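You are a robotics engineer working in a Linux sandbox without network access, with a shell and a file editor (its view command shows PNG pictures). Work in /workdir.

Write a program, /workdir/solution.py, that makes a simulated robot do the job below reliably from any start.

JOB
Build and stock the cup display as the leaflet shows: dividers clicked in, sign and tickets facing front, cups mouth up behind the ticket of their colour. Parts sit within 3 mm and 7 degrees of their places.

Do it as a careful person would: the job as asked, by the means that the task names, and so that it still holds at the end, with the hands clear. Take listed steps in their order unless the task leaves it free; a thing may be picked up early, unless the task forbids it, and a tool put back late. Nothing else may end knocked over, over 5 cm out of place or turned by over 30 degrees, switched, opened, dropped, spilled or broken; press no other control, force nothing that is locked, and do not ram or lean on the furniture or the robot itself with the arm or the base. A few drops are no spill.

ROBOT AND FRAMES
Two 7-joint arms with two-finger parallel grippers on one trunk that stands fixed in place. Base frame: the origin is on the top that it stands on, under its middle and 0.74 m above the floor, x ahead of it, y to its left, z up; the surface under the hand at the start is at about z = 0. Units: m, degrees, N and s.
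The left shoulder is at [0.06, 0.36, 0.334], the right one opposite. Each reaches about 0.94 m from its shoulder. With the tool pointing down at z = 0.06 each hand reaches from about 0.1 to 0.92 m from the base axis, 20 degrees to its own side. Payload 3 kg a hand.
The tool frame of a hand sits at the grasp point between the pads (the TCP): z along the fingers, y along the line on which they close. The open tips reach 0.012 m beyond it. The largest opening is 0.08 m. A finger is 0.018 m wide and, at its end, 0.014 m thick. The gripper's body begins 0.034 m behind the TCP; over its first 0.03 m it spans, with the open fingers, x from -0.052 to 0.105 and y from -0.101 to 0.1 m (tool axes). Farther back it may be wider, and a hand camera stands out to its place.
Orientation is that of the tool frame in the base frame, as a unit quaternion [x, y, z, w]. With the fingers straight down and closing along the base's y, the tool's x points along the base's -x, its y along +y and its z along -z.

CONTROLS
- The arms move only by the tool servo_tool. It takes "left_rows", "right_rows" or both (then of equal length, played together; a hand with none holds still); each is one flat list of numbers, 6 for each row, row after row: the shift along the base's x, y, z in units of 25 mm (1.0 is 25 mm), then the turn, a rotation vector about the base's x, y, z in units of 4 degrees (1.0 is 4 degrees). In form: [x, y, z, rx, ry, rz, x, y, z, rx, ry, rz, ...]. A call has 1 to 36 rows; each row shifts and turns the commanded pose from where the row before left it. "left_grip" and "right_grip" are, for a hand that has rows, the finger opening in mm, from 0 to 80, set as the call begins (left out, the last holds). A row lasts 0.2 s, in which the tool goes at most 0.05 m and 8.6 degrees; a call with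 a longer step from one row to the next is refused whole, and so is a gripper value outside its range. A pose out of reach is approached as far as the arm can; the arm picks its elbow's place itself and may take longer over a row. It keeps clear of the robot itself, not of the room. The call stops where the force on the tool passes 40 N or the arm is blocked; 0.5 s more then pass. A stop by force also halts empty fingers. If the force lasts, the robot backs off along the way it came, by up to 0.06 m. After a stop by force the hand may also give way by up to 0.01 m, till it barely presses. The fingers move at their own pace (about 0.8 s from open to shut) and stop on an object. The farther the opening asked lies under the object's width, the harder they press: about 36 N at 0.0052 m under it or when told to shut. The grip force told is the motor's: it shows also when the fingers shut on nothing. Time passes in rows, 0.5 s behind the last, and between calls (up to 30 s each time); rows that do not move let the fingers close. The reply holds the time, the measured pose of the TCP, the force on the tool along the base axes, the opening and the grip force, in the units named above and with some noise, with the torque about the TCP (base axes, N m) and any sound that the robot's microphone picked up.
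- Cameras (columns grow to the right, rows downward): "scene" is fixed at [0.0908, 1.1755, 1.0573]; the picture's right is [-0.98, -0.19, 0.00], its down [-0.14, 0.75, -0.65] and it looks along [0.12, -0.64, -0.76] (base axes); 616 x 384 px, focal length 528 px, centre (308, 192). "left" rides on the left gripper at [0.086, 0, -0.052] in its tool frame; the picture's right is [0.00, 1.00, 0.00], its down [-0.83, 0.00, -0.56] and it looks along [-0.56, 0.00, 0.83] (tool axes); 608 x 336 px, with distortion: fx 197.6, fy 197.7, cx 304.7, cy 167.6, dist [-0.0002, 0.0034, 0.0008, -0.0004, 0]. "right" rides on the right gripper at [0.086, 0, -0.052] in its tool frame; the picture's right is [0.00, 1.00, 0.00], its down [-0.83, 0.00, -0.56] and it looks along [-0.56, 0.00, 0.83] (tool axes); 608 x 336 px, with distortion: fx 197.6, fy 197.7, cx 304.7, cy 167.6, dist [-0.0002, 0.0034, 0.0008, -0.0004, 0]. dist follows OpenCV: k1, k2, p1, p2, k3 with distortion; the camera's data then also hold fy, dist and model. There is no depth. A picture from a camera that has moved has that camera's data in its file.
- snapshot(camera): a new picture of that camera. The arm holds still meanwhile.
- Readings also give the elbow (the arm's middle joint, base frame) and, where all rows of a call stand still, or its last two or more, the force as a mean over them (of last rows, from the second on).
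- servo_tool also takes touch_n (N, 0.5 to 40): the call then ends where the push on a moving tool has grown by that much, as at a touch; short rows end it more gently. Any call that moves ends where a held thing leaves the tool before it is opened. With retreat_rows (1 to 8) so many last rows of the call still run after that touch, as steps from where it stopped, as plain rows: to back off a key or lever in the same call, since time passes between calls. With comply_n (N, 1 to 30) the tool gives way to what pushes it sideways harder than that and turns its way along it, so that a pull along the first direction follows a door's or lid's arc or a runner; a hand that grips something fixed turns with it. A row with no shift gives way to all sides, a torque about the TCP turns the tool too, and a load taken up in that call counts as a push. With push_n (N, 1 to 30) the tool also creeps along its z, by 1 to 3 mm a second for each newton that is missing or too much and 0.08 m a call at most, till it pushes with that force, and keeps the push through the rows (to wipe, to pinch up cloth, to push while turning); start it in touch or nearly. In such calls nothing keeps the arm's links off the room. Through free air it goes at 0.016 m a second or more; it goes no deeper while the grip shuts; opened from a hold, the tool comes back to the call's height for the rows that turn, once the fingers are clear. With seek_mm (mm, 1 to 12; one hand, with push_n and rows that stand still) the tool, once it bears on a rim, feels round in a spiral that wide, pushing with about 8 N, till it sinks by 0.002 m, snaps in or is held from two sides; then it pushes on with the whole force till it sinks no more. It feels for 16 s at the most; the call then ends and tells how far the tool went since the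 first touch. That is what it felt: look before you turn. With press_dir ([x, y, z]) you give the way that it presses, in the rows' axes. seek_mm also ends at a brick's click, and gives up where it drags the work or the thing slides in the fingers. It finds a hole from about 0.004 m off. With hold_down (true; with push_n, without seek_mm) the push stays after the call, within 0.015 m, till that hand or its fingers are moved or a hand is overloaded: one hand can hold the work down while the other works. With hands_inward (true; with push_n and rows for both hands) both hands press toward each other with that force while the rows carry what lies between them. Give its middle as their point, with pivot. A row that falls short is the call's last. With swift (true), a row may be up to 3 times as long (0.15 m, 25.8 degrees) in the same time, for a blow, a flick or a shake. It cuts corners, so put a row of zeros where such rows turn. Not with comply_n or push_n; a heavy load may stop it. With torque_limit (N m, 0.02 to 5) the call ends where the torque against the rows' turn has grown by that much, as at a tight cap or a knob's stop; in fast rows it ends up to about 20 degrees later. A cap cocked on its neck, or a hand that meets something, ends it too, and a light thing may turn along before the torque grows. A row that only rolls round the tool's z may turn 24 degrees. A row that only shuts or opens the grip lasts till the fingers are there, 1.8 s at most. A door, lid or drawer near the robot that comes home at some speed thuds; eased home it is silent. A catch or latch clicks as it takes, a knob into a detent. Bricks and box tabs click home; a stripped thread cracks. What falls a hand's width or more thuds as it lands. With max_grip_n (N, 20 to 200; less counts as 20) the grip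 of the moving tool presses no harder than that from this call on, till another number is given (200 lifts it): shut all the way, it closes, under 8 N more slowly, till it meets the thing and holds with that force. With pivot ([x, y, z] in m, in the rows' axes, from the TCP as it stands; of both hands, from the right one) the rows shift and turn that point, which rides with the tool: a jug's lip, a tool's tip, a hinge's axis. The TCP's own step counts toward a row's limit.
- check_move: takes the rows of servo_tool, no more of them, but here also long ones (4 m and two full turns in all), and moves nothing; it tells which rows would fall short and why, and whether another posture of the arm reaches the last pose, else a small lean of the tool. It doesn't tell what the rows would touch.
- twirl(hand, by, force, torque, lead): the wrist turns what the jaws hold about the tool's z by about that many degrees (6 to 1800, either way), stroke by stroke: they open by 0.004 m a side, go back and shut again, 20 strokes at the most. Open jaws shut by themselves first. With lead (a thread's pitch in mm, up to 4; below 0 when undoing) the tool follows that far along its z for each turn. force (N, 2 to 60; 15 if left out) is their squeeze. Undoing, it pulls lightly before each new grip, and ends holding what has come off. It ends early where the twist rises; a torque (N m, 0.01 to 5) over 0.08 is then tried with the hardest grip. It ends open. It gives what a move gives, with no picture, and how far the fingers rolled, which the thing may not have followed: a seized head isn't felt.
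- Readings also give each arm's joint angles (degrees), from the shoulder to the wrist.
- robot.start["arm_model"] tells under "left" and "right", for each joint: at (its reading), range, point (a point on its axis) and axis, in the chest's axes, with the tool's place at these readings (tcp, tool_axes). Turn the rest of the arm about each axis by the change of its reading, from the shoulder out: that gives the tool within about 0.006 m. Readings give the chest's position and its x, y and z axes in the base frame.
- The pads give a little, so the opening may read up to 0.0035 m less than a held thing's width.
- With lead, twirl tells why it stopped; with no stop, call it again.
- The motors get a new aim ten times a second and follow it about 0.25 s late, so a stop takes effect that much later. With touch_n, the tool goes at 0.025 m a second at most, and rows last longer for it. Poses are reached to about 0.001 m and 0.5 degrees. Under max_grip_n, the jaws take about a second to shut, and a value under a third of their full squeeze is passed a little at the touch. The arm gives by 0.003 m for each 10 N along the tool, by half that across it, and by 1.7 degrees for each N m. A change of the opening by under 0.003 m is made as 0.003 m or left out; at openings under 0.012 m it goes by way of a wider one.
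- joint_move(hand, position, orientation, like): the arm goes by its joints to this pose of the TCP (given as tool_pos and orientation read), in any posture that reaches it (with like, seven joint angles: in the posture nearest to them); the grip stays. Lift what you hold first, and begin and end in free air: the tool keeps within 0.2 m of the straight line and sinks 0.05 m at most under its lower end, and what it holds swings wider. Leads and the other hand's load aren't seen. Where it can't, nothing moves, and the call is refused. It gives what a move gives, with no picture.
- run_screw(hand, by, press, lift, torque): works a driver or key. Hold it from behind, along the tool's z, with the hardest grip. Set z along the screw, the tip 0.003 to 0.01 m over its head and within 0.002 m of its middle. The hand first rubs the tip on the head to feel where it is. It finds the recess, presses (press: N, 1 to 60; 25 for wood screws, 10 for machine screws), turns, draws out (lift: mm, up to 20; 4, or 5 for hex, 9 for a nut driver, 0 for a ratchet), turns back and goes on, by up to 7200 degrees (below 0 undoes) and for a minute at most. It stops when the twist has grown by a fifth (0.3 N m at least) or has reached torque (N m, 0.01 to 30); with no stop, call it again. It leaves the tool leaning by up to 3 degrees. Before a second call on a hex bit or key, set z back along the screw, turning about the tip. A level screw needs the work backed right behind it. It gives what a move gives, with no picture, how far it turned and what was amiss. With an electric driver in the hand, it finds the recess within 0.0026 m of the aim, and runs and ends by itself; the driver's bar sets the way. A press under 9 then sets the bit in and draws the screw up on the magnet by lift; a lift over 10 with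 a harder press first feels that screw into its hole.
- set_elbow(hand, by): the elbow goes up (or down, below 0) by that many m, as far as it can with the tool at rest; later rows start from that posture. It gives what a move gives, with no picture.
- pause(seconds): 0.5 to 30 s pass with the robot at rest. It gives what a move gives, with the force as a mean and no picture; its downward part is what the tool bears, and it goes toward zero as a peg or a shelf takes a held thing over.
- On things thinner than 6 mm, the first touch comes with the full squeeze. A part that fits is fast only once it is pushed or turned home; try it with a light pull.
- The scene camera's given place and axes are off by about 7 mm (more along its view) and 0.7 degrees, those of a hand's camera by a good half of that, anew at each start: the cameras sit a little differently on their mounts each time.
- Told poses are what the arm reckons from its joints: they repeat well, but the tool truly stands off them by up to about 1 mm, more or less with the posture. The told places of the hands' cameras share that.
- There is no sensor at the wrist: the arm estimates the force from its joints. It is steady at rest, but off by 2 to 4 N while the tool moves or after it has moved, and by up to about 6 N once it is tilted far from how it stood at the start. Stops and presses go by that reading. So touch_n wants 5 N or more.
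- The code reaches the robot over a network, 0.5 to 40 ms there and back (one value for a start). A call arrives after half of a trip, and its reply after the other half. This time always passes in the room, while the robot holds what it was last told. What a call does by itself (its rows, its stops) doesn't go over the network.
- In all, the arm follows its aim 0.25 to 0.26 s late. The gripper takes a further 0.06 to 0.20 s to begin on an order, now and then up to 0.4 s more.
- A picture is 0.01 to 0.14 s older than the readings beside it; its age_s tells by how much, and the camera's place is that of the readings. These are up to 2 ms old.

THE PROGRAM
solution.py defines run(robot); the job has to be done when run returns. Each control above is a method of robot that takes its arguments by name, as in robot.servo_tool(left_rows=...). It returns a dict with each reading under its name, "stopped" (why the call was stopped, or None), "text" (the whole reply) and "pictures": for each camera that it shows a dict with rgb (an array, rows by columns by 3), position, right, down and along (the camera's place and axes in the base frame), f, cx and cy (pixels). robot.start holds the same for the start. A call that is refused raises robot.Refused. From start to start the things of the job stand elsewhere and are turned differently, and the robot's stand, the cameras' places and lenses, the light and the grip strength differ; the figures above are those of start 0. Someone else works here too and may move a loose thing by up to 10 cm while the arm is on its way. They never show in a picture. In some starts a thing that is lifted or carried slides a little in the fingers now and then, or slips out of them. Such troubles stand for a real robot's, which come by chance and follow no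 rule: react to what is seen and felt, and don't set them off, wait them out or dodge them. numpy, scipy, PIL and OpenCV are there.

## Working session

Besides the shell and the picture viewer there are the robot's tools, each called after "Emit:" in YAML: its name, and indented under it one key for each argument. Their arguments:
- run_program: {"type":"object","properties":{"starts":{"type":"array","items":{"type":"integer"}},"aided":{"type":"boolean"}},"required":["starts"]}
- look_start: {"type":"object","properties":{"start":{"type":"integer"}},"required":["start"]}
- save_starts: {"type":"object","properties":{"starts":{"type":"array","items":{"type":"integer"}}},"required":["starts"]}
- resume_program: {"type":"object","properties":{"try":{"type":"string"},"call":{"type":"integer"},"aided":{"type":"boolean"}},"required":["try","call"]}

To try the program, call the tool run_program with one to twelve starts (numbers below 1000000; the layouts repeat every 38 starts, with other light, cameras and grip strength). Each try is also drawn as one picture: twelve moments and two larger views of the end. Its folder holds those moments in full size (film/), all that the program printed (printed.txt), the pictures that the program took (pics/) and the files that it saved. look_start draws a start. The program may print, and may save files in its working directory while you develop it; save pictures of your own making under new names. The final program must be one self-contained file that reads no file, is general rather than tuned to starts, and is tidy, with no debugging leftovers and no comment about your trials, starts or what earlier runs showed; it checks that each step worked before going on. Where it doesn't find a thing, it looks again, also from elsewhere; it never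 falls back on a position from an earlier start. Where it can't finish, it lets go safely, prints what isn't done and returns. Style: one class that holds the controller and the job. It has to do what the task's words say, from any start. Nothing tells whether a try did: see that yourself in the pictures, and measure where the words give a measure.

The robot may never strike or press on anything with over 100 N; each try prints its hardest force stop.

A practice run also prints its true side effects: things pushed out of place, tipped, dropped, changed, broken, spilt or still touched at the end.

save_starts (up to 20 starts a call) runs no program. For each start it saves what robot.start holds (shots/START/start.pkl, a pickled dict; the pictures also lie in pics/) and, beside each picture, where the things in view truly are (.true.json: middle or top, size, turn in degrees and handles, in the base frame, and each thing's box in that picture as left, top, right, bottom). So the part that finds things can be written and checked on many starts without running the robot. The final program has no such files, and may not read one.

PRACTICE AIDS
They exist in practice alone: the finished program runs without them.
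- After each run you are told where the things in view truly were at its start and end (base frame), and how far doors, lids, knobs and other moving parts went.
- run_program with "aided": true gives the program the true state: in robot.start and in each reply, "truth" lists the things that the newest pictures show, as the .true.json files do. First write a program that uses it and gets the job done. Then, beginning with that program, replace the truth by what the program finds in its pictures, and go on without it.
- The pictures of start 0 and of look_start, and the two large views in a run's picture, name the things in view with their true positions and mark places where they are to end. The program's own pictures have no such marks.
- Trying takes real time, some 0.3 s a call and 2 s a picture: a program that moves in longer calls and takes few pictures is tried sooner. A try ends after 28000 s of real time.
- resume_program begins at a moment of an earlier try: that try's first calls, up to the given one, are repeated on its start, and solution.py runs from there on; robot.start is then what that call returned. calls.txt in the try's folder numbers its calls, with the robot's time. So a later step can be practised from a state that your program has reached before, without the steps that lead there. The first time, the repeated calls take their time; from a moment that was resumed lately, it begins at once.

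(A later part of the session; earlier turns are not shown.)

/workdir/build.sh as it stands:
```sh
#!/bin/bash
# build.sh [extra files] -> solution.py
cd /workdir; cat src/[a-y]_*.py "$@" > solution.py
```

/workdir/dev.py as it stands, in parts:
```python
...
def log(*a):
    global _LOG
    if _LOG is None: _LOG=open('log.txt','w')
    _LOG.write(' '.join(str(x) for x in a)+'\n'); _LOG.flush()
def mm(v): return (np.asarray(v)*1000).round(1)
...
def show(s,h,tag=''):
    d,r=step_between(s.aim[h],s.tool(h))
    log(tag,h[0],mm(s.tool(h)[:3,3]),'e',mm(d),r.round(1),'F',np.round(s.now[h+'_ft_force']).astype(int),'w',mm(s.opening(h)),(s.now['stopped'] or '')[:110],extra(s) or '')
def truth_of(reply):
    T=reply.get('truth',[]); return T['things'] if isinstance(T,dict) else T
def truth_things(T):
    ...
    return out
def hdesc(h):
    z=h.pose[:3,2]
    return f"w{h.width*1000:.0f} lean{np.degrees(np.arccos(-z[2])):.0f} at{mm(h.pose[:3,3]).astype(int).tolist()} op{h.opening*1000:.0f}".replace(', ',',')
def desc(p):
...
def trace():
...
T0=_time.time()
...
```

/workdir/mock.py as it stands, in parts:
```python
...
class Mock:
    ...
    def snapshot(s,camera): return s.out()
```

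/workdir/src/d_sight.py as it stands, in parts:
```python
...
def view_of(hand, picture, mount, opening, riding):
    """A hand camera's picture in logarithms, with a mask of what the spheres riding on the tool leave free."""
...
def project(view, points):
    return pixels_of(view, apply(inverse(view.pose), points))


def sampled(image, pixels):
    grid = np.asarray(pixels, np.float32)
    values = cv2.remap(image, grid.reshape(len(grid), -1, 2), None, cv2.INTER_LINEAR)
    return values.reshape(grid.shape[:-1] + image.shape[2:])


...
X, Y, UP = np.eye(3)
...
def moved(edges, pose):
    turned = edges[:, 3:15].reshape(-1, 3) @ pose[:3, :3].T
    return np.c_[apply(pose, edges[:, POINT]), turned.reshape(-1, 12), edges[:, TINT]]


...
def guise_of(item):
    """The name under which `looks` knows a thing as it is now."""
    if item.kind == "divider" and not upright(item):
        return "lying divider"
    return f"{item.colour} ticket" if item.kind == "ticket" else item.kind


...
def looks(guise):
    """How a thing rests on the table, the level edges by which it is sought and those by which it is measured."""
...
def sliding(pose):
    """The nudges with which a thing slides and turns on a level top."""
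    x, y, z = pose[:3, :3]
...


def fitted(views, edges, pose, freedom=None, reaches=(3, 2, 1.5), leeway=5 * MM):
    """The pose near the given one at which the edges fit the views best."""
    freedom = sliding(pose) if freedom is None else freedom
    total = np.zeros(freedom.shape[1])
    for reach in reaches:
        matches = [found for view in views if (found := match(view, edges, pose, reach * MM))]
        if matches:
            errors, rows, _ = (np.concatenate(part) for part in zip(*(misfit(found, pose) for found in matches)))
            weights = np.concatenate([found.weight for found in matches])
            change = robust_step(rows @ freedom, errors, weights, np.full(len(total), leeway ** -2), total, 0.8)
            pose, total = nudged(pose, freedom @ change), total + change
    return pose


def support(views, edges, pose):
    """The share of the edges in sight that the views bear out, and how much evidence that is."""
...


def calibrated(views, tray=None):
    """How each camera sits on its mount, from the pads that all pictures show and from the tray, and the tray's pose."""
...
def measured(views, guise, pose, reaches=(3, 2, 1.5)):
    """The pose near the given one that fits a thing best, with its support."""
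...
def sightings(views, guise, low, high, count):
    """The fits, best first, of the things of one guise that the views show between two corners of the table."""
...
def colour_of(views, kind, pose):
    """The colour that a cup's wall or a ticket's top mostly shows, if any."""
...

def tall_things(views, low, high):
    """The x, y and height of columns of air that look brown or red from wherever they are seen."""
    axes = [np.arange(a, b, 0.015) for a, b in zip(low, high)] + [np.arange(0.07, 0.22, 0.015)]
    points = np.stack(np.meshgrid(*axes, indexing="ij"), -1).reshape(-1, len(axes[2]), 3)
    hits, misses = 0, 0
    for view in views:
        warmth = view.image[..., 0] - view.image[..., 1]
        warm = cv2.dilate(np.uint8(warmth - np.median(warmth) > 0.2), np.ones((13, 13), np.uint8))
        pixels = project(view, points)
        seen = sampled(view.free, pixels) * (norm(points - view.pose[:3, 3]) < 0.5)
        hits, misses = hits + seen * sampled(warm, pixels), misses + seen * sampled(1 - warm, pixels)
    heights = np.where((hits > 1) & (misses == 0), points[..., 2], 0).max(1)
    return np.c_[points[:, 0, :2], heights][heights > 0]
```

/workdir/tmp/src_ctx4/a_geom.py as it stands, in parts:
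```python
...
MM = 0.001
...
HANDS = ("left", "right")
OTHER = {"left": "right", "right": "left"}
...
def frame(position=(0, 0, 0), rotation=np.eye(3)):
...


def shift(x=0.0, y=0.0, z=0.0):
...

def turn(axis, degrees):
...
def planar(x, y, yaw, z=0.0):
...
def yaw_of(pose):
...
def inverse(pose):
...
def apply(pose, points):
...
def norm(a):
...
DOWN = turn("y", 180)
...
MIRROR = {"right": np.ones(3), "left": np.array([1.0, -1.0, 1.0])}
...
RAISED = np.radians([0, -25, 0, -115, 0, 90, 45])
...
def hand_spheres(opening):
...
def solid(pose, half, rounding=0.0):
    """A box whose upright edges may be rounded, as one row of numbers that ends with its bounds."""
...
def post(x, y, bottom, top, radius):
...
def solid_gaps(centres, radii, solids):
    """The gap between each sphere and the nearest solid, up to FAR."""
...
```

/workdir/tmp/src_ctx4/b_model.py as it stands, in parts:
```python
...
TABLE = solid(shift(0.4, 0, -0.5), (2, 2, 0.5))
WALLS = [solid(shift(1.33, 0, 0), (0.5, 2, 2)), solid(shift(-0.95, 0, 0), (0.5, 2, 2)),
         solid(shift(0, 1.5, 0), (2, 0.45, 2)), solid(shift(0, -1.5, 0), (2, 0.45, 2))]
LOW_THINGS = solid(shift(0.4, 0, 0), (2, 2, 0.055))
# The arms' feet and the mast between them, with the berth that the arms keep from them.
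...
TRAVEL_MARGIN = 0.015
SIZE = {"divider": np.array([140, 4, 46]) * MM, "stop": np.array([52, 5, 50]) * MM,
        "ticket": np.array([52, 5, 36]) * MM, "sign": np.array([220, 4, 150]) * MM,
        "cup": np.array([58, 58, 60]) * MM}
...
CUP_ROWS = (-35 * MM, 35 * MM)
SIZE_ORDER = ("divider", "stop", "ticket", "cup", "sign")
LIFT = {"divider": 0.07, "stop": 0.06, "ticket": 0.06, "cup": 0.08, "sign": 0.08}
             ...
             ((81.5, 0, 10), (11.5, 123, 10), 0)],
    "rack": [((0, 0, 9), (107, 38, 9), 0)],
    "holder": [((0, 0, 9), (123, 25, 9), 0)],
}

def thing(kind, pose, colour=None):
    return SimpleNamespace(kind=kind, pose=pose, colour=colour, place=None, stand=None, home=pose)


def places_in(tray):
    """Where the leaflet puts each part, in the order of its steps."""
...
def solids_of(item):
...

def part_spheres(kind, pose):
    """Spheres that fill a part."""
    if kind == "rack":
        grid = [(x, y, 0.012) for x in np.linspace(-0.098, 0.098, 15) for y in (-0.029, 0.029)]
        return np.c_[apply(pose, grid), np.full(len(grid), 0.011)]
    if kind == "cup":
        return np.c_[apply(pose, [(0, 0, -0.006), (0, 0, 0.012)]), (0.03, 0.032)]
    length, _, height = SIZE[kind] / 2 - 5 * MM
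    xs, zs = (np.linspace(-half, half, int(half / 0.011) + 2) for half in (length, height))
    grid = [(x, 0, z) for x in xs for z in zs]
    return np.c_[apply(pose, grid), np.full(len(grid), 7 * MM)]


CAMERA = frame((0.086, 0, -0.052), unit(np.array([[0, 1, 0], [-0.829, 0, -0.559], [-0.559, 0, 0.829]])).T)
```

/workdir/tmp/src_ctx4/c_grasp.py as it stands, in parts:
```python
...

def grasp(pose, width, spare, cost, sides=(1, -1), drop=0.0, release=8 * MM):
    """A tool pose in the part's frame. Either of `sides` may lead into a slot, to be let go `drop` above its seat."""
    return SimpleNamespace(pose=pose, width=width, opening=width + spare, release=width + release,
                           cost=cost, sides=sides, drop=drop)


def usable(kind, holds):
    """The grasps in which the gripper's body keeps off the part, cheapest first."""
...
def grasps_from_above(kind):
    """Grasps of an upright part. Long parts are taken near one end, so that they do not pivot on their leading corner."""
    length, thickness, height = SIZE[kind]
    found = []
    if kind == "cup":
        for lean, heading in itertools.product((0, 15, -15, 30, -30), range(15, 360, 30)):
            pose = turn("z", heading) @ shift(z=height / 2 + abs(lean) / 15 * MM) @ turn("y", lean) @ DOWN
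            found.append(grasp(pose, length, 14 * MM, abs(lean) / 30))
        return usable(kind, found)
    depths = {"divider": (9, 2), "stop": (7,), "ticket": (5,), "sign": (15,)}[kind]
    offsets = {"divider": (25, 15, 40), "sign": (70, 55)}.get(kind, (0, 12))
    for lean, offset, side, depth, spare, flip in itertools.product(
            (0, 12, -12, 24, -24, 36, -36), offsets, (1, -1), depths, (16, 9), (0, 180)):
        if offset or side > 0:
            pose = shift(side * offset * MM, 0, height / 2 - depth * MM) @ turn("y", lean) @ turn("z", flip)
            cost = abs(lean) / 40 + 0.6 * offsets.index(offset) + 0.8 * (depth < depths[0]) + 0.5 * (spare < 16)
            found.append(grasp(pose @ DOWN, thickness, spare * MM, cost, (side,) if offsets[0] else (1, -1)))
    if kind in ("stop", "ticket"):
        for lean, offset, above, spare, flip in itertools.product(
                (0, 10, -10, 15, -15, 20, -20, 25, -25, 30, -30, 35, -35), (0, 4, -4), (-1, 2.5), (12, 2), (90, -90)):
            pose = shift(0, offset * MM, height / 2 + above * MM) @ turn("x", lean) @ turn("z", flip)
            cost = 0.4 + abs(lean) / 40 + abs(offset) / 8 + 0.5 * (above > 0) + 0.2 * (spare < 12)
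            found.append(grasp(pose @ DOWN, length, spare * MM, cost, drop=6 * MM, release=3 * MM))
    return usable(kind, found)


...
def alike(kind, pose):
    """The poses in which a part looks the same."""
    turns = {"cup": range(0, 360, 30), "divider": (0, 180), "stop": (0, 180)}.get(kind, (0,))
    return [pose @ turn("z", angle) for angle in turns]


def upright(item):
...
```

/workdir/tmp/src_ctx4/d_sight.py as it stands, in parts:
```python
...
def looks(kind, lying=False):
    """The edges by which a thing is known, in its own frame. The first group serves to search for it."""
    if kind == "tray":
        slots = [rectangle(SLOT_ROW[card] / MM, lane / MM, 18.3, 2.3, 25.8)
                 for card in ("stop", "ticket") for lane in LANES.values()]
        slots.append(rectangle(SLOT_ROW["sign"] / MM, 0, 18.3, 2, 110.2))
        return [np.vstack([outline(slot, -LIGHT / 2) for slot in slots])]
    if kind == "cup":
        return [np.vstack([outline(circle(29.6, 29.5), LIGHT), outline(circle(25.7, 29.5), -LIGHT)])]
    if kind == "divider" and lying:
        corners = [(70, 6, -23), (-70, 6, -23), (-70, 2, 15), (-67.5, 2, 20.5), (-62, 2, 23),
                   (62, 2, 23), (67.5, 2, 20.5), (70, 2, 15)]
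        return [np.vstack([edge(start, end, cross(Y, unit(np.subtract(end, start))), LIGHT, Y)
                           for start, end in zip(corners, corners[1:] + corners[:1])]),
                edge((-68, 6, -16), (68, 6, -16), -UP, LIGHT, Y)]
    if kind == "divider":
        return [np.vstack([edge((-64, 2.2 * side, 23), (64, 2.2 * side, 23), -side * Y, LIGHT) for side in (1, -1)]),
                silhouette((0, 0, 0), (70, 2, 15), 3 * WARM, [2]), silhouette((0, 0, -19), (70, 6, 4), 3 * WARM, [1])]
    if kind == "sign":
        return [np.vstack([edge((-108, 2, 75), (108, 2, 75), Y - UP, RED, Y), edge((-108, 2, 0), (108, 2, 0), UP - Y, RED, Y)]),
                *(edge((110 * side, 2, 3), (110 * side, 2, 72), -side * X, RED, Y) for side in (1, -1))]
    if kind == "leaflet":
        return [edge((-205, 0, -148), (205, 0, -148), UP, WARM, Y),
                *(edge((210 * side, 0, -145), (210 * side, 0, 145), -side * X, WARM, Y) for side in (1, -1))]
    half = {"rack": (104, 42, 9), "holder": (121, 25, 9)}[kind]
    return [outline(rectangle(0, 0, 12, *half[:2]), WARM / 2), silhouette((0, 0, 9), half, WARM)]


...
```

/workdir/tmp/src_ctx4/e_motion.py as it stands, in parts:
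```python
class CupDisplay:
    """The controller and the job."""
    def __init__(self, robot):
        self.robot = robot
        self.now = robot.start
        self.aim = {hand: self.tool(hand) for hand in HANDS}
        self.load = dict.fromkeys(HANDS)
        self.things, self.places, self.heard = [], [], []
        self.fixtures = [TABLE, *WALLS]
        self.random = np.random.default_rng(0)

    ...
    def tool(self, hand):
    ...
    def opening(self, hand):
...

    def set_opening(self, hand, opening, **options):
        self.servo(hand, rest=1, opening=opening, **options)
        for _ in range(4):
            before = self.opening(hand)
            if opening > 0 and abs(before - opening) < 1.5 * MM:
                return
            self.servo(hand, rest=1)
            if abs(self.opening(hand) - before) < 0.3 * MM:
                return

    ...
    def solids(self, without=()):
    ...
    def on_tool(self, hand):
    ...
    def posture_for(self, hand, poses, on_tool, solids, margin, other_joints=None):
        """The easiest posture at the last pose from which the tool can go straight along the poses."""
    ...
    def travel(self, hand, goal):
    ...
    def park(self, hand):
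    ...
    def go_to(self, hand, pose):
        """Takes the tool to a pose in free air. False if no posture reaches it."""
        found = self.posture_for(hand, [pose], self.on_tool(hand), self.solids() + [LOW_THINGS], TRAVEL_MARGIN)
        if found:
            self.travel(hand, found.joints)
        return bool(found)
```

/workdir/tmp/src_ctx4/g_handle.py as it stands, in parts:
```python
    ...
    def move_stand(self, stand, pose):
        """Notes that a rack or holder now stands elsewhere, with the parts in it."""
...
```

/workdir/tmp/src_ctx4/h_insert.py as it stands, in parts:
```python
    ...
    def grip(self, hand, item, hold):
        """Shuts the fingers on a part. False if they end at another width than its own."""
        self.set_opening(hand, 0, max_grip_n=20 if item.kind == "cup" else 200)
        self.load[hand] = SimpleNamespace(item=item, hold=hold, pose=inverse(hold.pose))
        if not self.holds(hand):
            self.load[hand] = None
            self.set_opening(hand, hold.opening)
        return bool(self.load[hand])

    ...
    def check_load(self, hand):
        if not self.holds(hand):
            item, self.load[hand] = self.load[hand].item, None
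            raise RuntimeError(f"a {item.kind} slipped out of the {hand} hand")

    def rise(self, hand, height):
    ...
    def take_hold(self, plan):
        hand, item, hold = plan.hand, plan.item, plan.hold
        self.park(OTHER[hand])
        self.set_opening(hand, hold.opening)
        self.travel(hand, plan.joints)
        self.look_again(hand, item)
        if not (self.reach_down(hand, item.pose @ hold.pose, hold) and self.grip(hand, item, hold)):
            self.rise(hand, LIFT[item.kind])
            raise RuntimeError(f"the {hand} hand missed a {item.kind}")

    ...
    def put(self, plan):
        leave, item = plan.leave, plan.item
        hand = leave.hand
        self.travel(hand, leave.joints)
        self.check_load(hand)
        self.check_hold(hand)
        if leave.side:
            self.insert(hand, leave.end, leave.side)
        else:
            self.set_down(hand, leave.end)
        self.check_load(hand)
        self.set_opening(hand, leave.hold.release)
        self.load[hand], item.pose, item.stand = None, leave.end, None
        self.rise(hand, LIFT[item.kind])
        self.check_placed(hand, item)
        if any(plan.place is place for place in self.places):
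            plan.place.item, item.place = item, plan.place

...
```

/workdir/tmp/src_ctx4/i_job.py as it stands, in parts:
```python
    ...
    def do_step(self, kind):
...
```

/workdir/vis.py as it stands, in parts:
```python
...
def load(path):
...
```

View /workdir/tmp/m.png

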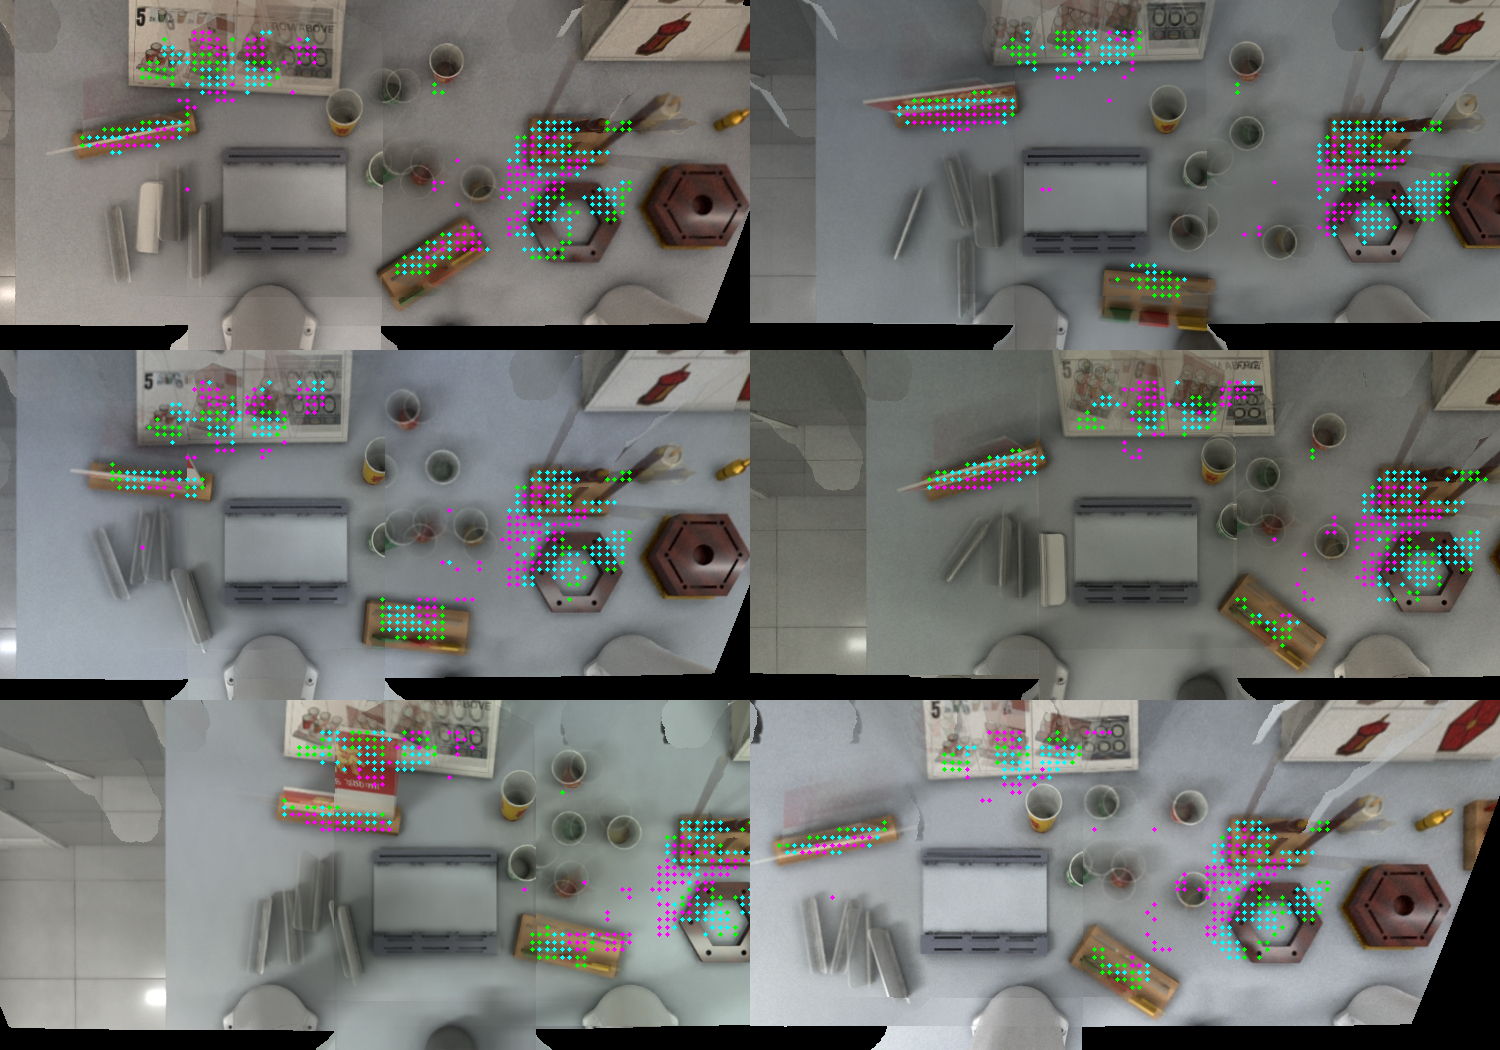

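```bash
cd /workdir && python3 - <<'EOF'
s=open('src/d_sight.py').read()
a=s.index('def tall_things')
s=s[:a]+'''def columns_over(views, low, high):
    """The x, y and height of what looks brown or red from wherever it is seen, between two corners of the table."""
    axes = [np.arange(a, b, 0.02) for a, b in zip(low, high)] + [np.arange(0.01, 0.2, 0.015)]
    points = np.stack(np.meshgrid(*axes, indexing="ij"), -1).reshape(-1, len(axes[2]), 3)
    hits, misses = 0, 0
    for view in views:
        warmth = view.image[..., 0] - view.image[..., 1]
        warm = cv2.dilate(np.uint8(warmth - np.median(warmth) > 0.2), np.ones((13, 13), np.uint8))
        pixels = project(view, points)
        seen = sampled(view.free, pixels) * (norm(points - view.pose[:3, 3]) < 0.5)
        hits, misses = hits + seen * sampled(warm, pixels), misses + seen * sampled(1 - warm, pixels)
    filled = (hits > 1) & (misses == 0)
    return np.c_[points[:, 0, :2], (filled * points[..., 2]).max(1)][filled[:, 0]]


def looking_at(x, y, azimuth=0, lean=12, distance=0.38):
    """The tool pose from which the hand's camera looks down at a spot on the table."""
    return planar(x, y, azimuth) @ turn("y", -lean) @ shift(z=distance) @ turn("y", 34) @ DOWN @ frame(-CAMERA[:3, 3])
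'''
open('src/d_sight.py','w').write(s)

s=open('src/b_model.py').read()
s=s.replace('''LOW_THINGS =''','''BENCH = (0.05, -0.6), (0.66, 0.9)
NOT_YET_SEEN = [solid(shift(0.4, 0, 0), (2, 2, 0.16)), solid(shift(1.08, 0, 0), (0.5, 2, 0.28))]
LOW_THINGS =''')
s=s.replace('''SIZE_ORDER = ("divider", "stop", "ticket", "cup", "sign")''','''KIT = {"divider": 4, "stop": 3, "ticket": 3, "cup": 6, "sign": 1}
RACK_SLOTS = {kind: [shift(x * MM, y * MM, 5 * MM + SIZE[kind][2] / 2) for x in (-68, 0, 68)]
              for kind, y in (("ticket", 24), ("stop", -24))}''')
s=s.replace('"rack": [((0, 0, 9), (107, 38, 9), 0)]','"rack": [((0, 0, 9), (104, 42, 9), 0)]').replace('(123, 25, 9)','(121, 25, 9)')
s=s.replace('''    return SimpleNamespace(kind=kind, pose=pose, colour=colour, place=None, stand=None, home=pose)
''','''    return SimpleNamespace(kind=kind, pose=pose, colour=colour, place=None, stand=stand, home=pose)
''').replace("def thing(kind, pose, colour=None):","def thing(kind, pose, colour=None, stand=None):")
s=s.replace("np.linspace(-0.098, 0.098, 15) for y in (-0.029, 0.029)","np.linspace(-0.095, 0.095, 15) for y in (-0.033, 0.033)")
s=s.replace('''def part_spheres''','''def leaflet_solid(foot):
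    return solid(foot @ turn("x", 28) @ shift(0, -0.08, 0.155), (0.22, 0.085, 0.16))


def part_spheres''')
open('src/b_model.py','w').write(s)

s=open('src/c_grasp.py').read()
s=s.replace("def grasp(pose, width, spare, cost, sides=(1, -1), drop=0.0, release=8 * MM):","def grasp(pose, width, spare, cost, sides=(1, -1), drop=0.0, release=8 * MM, force=200):")
s=s.replace("cost=cost, sides=sides, drop=drop)","cost=cost, sides=sides, drop=drop, force=force)")
a=s.index('        for lean, heading in itertools.product((0, 15'); b=s.index('        return usable(kind, found)\n    depths')
s=s[:a]+'''        for lean, heading, flip in itertools.product((0, 15, -15, 30, -30), range(15, 360, 30), (0, 180)):
            wall = turn("z", heading) @ shift(0, 27 * MM, height / 2 - 1 * MM) @ turn("x", -8)
            pose = wall @ turn("y", lean) @ turn("z", flip) @ DOWN
            found.append(grasp(pose, 3 * MM, 12 * MM, abs(lean) / 25, release=10 * MM, force=20))
'''+s[b:]
s=s.replace("cost, drop=6 * MM, release=3 * MM))","cost, drop=6 * MM, release=3 * MM, force=30))")
s=s.replace('''    turns = {"cup": range(0, 360, 30), "divider": (0, 180), "stop": (0, 180)}.get(kind, (0,))
    return [pose @ turn("z", angle) for angle in turns]''','''    return [pose @ turn("z", angle) for angle in range(0, 360, 30)] if kind == "cup" else [pose]''')
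open('src/c_grasp.py','w').write(s)

s=open('src/e_motion.py').read()
s=s.replace('''    def set_opening(self, hand, opening, **options):
''','''    def set_opening(self, hand, opening, **options):
        """Moves the fingers and waits for them. A small change, which they would leave out, goes by way of a wider one."""
        if 0 < opening < 0.07 and 0.5 * MM < abs(self.opening(hand) - opening) < 3.5 * MM and not self.load[hand]:
            self.set_opening(hand, opening + 8 * MM)
''')
s=s.replace('''        self.things, self.places, self.heard = [], [], []
        self.fixtures = [TABLE, *WALLS]
''','''        self.mounts = {hand: np.eye(4) for hand in HANDS}
        self.tray = self.rack = self.trouble = None
        self.things, self.places, self.heard, self.known = [], [], [], {}
        self.fixtures = [TABLE, *WALLS, *NOT_YET_SEEN]
''')
open('src/e_motion.py','w').write(s)
s=open('src/h_insert.py').read()
s=s.replace('max_grip_n=20 if item.kind == "cup" else 200','max_grip_n=hold.force')
s=s.replace('''        self.park(OTHER[hand])
        self.set_opening(hand, hold.opening)
        self.travel(hand, plan.joints)''','''        self.trouble = item.pose[:2, 3]
        self.park(OTHER[hand])
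        self.set_opening(hand, hold.opening)
        self.travel(hand, plan.joints)''')
s=s.replace('''        self.travel(hand, leave.joints)
        self.check_load(hand)
''','''        self.travel(hand, leave.joints)
        self.trouble = leave.end[:2, 3]
        self.check_load(hand)
''')
s=s.replace('''            item, self.load[hand] = self.load[hand].item, None
''','''            item, self.load[hand] = self.load[hand].item, None
            self.things = [other for other in self.things if other is not item]
''')
open('src/h_insert.py','w').write(s)
s=open('src/i_job.py').read().replace('SIZE_ORDER','KIT'); open('src/i_job.py','w').write(s)
EOF
cat > src/f_look.py <<'EOF'

    # ------------------------------------------------------------ looking

    def look(self, hand):
        picture = self.robot.snapshot(camera=hand)["pictures"][hand]
        return view_of(hand, picture, self.mounts[hand], self.opening(hand), self.on_tool(hand))

    def look_from(self, poses, hands=HANDS, enough=np.inf):
        """Pictures from those of the tool poses that an empty hand reaches, the nearer hand first."""
        views = []
        for pose in poses:
            for hand in sorted(hands, key=lambda hand: pose[1, 3] * MIRROR[hand][1]):
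                if len(views) < enough and not self.load[hand] and self.go_to(hand, pose):
                    self.set_opening(hand, 0.08)
                    views.append(self.look(hand))
                    break
        return views

    def look_over_bench(self, azimuth=0):
        spots = [(0.49, y) for y in (0.1, 0.3, 0.5, 0.7)] + [(0.3, y) for y in (0.7, 0.5, 0.3, 0.1, -0.1, -0.3, -0.5)]
        spots += [(0.49, y) for y in (-0.5, -0.3, -0.1)]
        return self.look_from([looking_at(x, y, azimuth) for x, y in spots])

    def look_round(self, x, y):
        poses = [looking_at(x + dx, y + dy, azimuth, 12, 0.36) for azimuth in (0, 60, -60)
                 for dx, dy in ((0, 0.09), (0, -0.09), (0.1, 0))]
        return self.look_from(poses, enough=3)

    def survey(self):
        """Finds the tray, how the cameras sit, the parts, and what else the arms must keep off."""
        views = []
        for azimuth in (0, 45, -45):
            views += self.look_over_bench(azimuth)
            calibrated(views)
            trays = sightings(views, "tray", *BENCH, 1)
            if trays:
                break
        else:
            raise RuntimeError("the tray is nowhere to be seen")
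        for hand in HANDS[::-1]:
            poses = [looking_at(*trays[0].pose[:2, 3], azimuth, 20, 0.3) for azimuth in (90, -90, 45, -45, 0)]
            views += self.look_from(poses, [hand], enough=2)
        self.mounts, pose = calibrated(views, trays[0].pose)
        self.tray = thing("tray", pose)
        self.things, self.places = [self.tray], places_in(pose)
        self.take_stock(views, *BENCH)
        if self.missing():
            views += self.look_over_bench(30)
            self.take_stock(views, *BENCH)
        self.fixtures = [TABLE, *WALLS, *self.obstacles(views)]

    def obstacles(self, views):
        """The leaflets on their stands and the tall things of other jobs."""
        feet = []
        for fit in sightings(views, "leaflet", (self.tray.pose[0, 3] + 0.15, BENCH[0][1]), BENCH[1], 12):
            if all(norm(fit.pose[:3, 3] - foot[:3, 3]) > 0.4 for foot in feet):
                feet.append(fit.pose)
        found = [leaflet_solid(foot) for foot in feet] or NOT_YET_SEEN[1:]
        columns = columns_over(views, *BENCH)
        known = found + [row for item in self.things for row in solids_of(item)]
        strange = solid_gaps(columns * (1, 1, 0) + (0, 0, 0.01), 0.0, known) > 0.022
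        return found + [post(x, y, 0, height + 0.015, 0.012) for x, y, height in columns[strange]]

    # ------------------------------------------------------------ keeping track of the parts

    def missing(self):
        return [kind for kind, count in KIT.items() if sum(item.kind == kind for item in self.things) < count]

    def take_stock(self, views, low, high):
        """Replaces what is known of the loose things between two corners of the table by what the views show."""
        def stays(item):
            x, y = (item.stand or item).pose[:2, 3]
            return item.place or item.kind in ("tray", "holder") or not (low[0] < x < high[0] and low[1] < y < high[1])

        self.things = [item for item in self.things if stays(item)]
        if not any(item is self.rack for item in self.things):
            for fit in sightings(views, "rack", low, high, 2)[:1]:
                self.read_rack(views, fit.pose)
        for kind, guises in (("sign", ["sign"]), ("cup", ["cup"]), ("divider", ["divider", "lying divider"])):
            fits = [fit for guise in guises if kind in self.missing() for fit in sightings(views, guise, low, high, 3 * KIT[kind])]
            for fit in sorted(fits, key=lambda fit: -fit.merit):
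                others = [row for item in self.things if item.kind == kind for row in solids_of(item)]
                foot = np.array([[*fit.pose[:2, 3], 8 * MM]])
                if kind in self.missing() and solid_gaps(foot, 0.0, [WALLS[0], *others])[0] > 4 * MM:
                    self.note(views, kind, fit.pose)

    def note(self, views, kind, pose):
        """Adds a sighted part to the known things."""
        item = thing(kind, pose, colour_of(views, kind, pose) if kind == "cup" else None)
        if kind == "divider" and upright(item) and pose[0, 0] < 0:
            item.pose = measured(views, kind, pose @ turn("z", 180)).pose
        if kind == "sign":
            foot = apply(pose, (0, 0, -SIZE[kind][2] / 2))
            self.things = [other for other in self.things if other.kind != "holder"]
            self.things.append(thing("holder", planar(*foot[:2], yaw_of(pose))))
        if kind != "cup" or item.colour:
            self.things.append(item)

    def read_rack(self, views, pose):
        """Notes the rack and the cards in it. The tickets' prices face away from the stops."""
        def tickets(pose):
            return [(colour, pose @ slot) for slot in RACK_SLOTS["ticket"] if (colour := colour_of(views, "ticket", pose @ slot))]

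        pose = max(pose, pose @ turn("z", 180), key=lambda pose: len(tickets(pose)))
        home = self.rack.home if self.rack and norm(self.rack.home[:3, 3] - pose[:3, 3]) < 0.05 else pose
        self.rack = thing("rack", pose)
        self.rack.home = home
        self.things += [self.rack, *(thing("ticket", slot, colour, self.rack) for colour, slot in tickets(pose))]
        stops = sorted((measured(views, "stop", pose @ slot, (1.5,)).share, index) for index, slot in enumerate(RACK_SLOTS["stop"]))
        for share, index in stops[::-1]:
            if share > 0.3 and "stop" in self.missing():
                self.things.append(thing("stop", pose @ RACK_SLOTS["stop"][index], stand=self.rack))

    def look_again(self, hand, item):
        """Measures a part anew from just above it, with the camera of the hand that is to take it."""
        views = [self.look(hand)]
        whole = item.stand or item
        edges = np.vstack([moved(looks(guise_of(other)).edges, inverse(whole.pose) @ other.pose)
                           for other in self.things if other is whole or other.stand is whole])
        pose = fitted(views, edges, whole.pose, freedom_of(whole.kind, whole.pose), (6, 4, 3, 2, 1.5))
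        if support(views, edges, pose)[0] < 0.35:
            raise RuntimeError(f"a {item.kind} is no longer where it was")
        self.move_stand(whole, pose)

    def check_hold(self, hand):
        pass

    def check_placed(self, hand, item):
        pass

    def recover(self):
        """Gets the hands clear and looks where things are now: round the trouble first, then all over the bench."""
        for hand in HANDS:
            if self.tool(hand)[2, 3] < 0.12:
                self.rise(hand, 0.06)
            if self.load[hand]:
                raise SystemExit
        x, y = self.trouble
        self.take_stock(self.look_round(x, y), (x - 0.16, y - 0.16), (x + 0.16, y + 0.16))
        if self.missing():
            self.take_stock(self.look_over_bench(), *BENCH)
EOF
python3 - <<'EOF'
s=open('/workdir/src/d_sight.py').read()
s=s.replace('''    freedom = sliding(pose)
    if guise == "sign":
        freedom = np.c_[freedom, (0, 0, 0, 8, 0, 0)]
    pose = fitted(views, looks(guise).edges, pose, freedom, reaches)
''','''    pose = fitted(views, looks(guise).edges, pose, freedom_of(guise, pose), reaches)
''')
s=s.replace('''def fitted(''','''def freedom_of(guise, pose):
    """The nudges that a thing at rest allows: a cup need not turn, and the sign may lean in its holder."""
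    if guise == "cup":
        return sliding(pose)[:, :2]
    return np.c_[sliding(pose), (0, 0, 0, 8, 0, 0)] if guise == "sign" else sliding(pose)


def fitted(''')
open('/workdir/src/d_sight.py','w').write(s)
s=open('/workdir/src/e_motion.py').read()
s=s.replace('''        found = self.posture_for(hand, [pose], self.on_tool(hand), self.solids() + [LOW_THINGS], TRAVEL_MARGIN)
        if found:
''','''        on_tool = self.on_tool(hand) if self.load[hand] else hand_spheres(0.08)
        found = self.posture_for(hand, [pose], on_tool, self.solids() + [LOW_THINGS], TRAVEL_MARGIN, RAISED)
        if found:
            self.park(OTHER[hand])
''')
open('/workdir/src/e_motion.py','w').write(s)
EOF
cat plantest.py mock.py
```

```text
import sys,json,time; sys.path.insert(0,'/workdir')
from solution import *
import solution as S, mock
def load_truth(k):
    T={}
    for c in ['scene','left','right']:
        for t in json.load(open(f'/workdir/shots/{k}/pics/000_{c}.true.json'))['things']: T[(t['name'],tuple(t['centre']))]=t
    return list(T.values())
def tray_y(things):
    c=sorted((t for t in things if t.kind=='cup' and t.colour=='green'),key=lambda t:t.pose[0,3])[0]
    return .33+round((c.pose[1,3]-.148)/.05)*.05
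verbose='-v' in sys.argv
for k in [int(a) for a in sys.argv[1:] if a.isdigit()]:
    m=mock.Mock(S,k); s=CupDisplay(m); s.things=complete(truth_things(load_truth(k))); y=tray_y(s.things)
    s.tray=thing('tray',planar(.302,y,0)); s.things.append(s.tray); s.places=places_in(s.tray.pose); s.park('left'); s.park('right'); t0=time.time()
    s.fixtures+=[solid(shift(.615,y+.1,.133)@turn('y',35.6)@shift(.05),(.06,.22,.17))]
    out=[]
    only=[a for a in sys.argv if a in SIZE]
    for kind in SIZE_ORDER:
        o=[]
        if only and kind not in only: s.things=[t for t in s.things if t.kind!=kind or SIZE_ORDER.index(kind)>SIZE_ORDER.index(only[0])]
        while (not only or kind in only) and any(t.kind==kind and not t.place for t in s.things):
            rack=[t for t in s.things if t.kind=='rack'][0]; d=kind in('stop','ticket') and s.plan_drag(rack)
            if d: o.append(f'DRAG{mm(d.step[:2])}'); s.move_stand(rack,frame(d.step)@rack.pose)
            try: p=s.plan_next(kind)
            except RuntimeError as e:
                o.append('FAIL'); s.things=[t for t in s.things if t.kind!=kind or t.place]; break
            if verbose: print(desc(p),round(time.time()-t0))
            p.item.pose=p.leave.end; p.item.stand=None
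            if any(p.place is q for q in s.places): p.place.item=p.item; p.item.place=p.place; o.append(('H' if p.meeting else '')+('e' if p.leave.hold.drop else '')+'%.1f'%p.cost)
            else: o.append('stand')
        for q in s.places:
            if q.kind==kind and not q.item and not (only and SIZE_ORDER.index(kind)>SIZE_ORDER.index(only[0])): q.item=thing(kind,q.pose,q.colour); q.item.place=q; s.things.append(q.item)
        out.append(kind[0]+':'+','.join(o))
    print(k,'y%.2f'%y,' '.join(out),'t',round(time.time()-t0),flush=True)
import pickle, numpy as np
from scipy.spatial.transform import Rotation
class Mock:
    class Refused(Exception): pass
    def __init__(s,S,start):
        s.S=S; s.start=pickle.load(open(f'/workdir/shots/{start}/start.pkl','rb')); s.st=dict(s.start); s.calls=0; s.jm=0
        s.q={h:np.radians(S.READING_SIGN*np.array(s.st[h+'_joint angles'])+S.READING_ZERO) for h in S.HANDS}
    def out(s,stopped=None):
        S=s.S; s.st=dict(s.st); s.calls+=1
        for h in S.HANDS:
            T=S.tool_pose(h,s.q[h]); s.st[h+'_tool_pos']=T[:3,3]; s.st[h+'_orientation']=Rotation.from_matrix(T[:3,:3]).as_quat()
            s.st[h+'_joint angles']=(np.degrees(s.q[h])-S.READING_ZERO)*S.READING_SIGN
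        s.st['stopped']=stopped; s.st['text']=''; return s.st
    def joint_move(s,hand,position,orientation,like):
        s.jm+=1; s.q[hand]=np.radians(s.S.READING_SIGN*np.array(like)+s.S.READING_ZERO); return s.out()
    def servo_tool(s,**k):
        S=s.S
        for h in S.HANDS:
            if h+'_grip' in k: s.st[h+'_width']=k[h+'_grip']/1000
            for r in np.reshape(k.get(h+'_rows',[]),(-1,6)):
                T=S.tool_pose(h,s.q[h]); T[:3,3]+=r[:3]*.025; T[:3,:3]=Rotation.from_rotvec(r[3:]*4,degrees=True).as_matrix()@T[:3,:3]
                s.q[h]=S.follow(h,s.q[h],T,1)[0][0]
        return s.out()
    def snapshot(s,camera): return s.out()
```

```bash
cd /workdir && cat > probe.py <<'EOF'
SEEN={}
_look=CupDisplay.look
def look(s,h):
    class R:
        def snapshot(_,camera):
            r=robot.snapshot(camera=camera); s.truth=truth_things(truth_of(r))
            for t in truth_of(r): SEEN[(t['name'],tuple(t['centre']))]=t
            return r
    robot,s.robot=s.robot,R()
    try: v=_look(s,h)
    finally: s.robot=robot
    META.append(dict(h=h,opening=v.opening,pose=v.pose.tolist(),tag=getattr(s,'tag',''),load=s.load[h] and (s.load[h].item.kind,s.load[h].item.colour,s.load[h].pose.tolist()),
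                     things=[(t.kind,t.colour,t.pose.tolist(),bool(t.place)) for t in s.things],truth=[(t.kind,t.colour,t.pose.tolist(),t.raw) for t in s.truth]))
    return v
META=[]
def dump():
    import json; json.dump(META,open('meta.json','w'))
def nearest(seen,item,pos):
    c=[t for t in seen if t.kind==item.kind and t.colour==item.colour]
    return min(c,key=lambda t:norm(t.pose[:3,3]-pos),default=None)
def err(seen,item,P=None):
    P=item.pose if P is None else P; t=nearest(seen,item,P[:3,3])
    if not t or norm(t.pose[:3,3]-P[:3,3])>.03: return None,'?'
    d=P[:3,:3].T@(t.pose[:3,3]-P[:3,3]); return norm(d),f"{mm(d).tolist()} y{(yaw_of(t.pose)-yaw_of(P)+90)%180-90 if item.kind!='cup' else 0:.0f} t{t.raw[1]}".replace(', ',',')
def wrap(name,after,tag=None):
    old=getattr(CupDisplay,name)
    def f(s,*a,**k):
        s.tag=name; r=old(s,*a,**k); after(s,*a); return r
    setattr(CupDisplay,name,f)
def after_survey(s):
    T=truth_things(SEEN.values()); E=[err(T,t) for t in s.things if t.kind in KIT]
    log('SURVEY tray',mm(s.tray.pose[:2,3]),'%.2f'%yaw_of(s.tray.pose),'missing',s.missing(),'maxerr',mm(max(e for e,_ in E if e is not None)),'unmatched',sum(e is None for e,_ in E),'fixtures',len(s.fixtures),'lying',sum(t.kind=='divider' and not upright(t) for t in s.things),f"{s.now['time_s']:.0f}s {_time.time()-T0:.0f}r")
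    if LEAFLET:
        x,y=sightings(s.look_from([looking_at(.49,s.tray.pose[1,3])]),'leaflet',(.45,-.6),BENCH[1],1)[0].pose[:2,3]
        for dy,z in ((.05,.19),(-.15,.07),(.15,.07)):
            s.look_from([shift(x+z*.53-.02*0,y+dy,z)@looking_at(0,0,0,55,.2)])
def after_again(s,h,item): log('  seen',err(s.truth,item)[1])
def after_hold(s,h):
    L=s.load[h]; s.look(h); e,t=err(s.truth,L.item,s.tool(h)@L.pose); log('  held',t,'tilt %.0f'%np.degrees(np.arccos(min(1,(s.tool(h)@L.pose)[2,2]))),'w',mm(s.opening(h)),'SLID' if e and e>.003 else '')
def after_placed(s,h,item):
    s.look(h); e,t=err(s.truth,item); log('  placed',t,'BAD' if e and e>.0025 else ''); dump()
CupDisplay.look=look
wrap('survey',after_survey); wrap('look_again',after_again); wrap('check_hold',after_hold); wrap('check_placed',after_placed)
_rec=CupDisplay.recover
def recover(s):
    log('  RECOVER',_tb.format_exc().splitlines()[-1],[h for h in s.heard]); s.tag='recover'; SEEN.clear(); old=list(s.things); _rec(s); dump()
    for t in truth_things(SEEN.values()):
        e,d=err(old,t) if False else (min((norm(o.pose[:3,3]-t.pose[:3,3]) for o in old if o.kind==t.kind),default=1),0)
        if e>.004: log('    truth',t.kind,t.colour,mm(t.pose[:3,3]),t.raw,'off',mm(e))
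    log('    missing',s.missing())
CupDisplay.recover=recover
trace()
def run(robot):
    global LEAFLET
    s=CupDisplay(robot); LEAFLET=True
    try:
        s.survey()
        for kind in KIT:
            try: s.do_step(kind)
            except RuntimeError as e: log('GIVE UP',kind,e)
    except BaseException: log('CRASH',_tb.format_exc()[-700:])
    dump(); log('end',s.now['time_s'],round(_time.time()-T0))
EOF
sed -i 's/SIZE_ORDER.index/list(KIT).index/g; s/SIZE_ORDER/KIT/g; s/s=CupDisplay(m);/s=CupDisplay(m); s.fixtures=[TABLE,*WALLS];/' plantest.py
sed -i "s/^def hdesc(h):/def hdesc(h):\n    h=SimpleNamespace(**vars(h))/" dev.py; sed -i 's/np.arccos(-z\[2\])/np.arccos(min(1,-z[2]))/' dev.py
./build.sh dev.py probe.py; python3 -c "import solution"; (time python3 plantest.py 0 6 8) 2>&1 | tail -8
```

```text
0 y0.33 d:1.7,2.1,2.6 s:1.0,e3.3,e3.5 t:e2.1,e2.9,e2.7 c:1.0,0.9,1.0,1.5,0.9,1.0 s:1.7 t 13
6 y-0.07 d:1.1,1.1,H0.8 s:DRAG[25.  0.],1.0,2.7,e2.7 t:e2.1,e3.5,e3.2 c:0.9,1.5,0.8,0.9,0.7,0.8 s:0.9 t 17
8 y0.43 d:1.9,2.2,1.8 s:e3.3,e5.0,3.5 t:e2.9,stand,e4.8,e4.6 c:1.5,0.9,1.3,1.4,1.0,FAIL s:1.3 t 28

real	0m58.451s
user	0m58.322s
sys	0m0.288s
```

```bash
cd /workdir && (python3 plantest.py $(seq 1 2 37) > tmp/pa.txt 2>&1 &) ; (python3 plantest.py $(seq 2 2 37) > tmp/pb.txt 2>&1 &) ; sleep 3
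```

```text
(no output)
```

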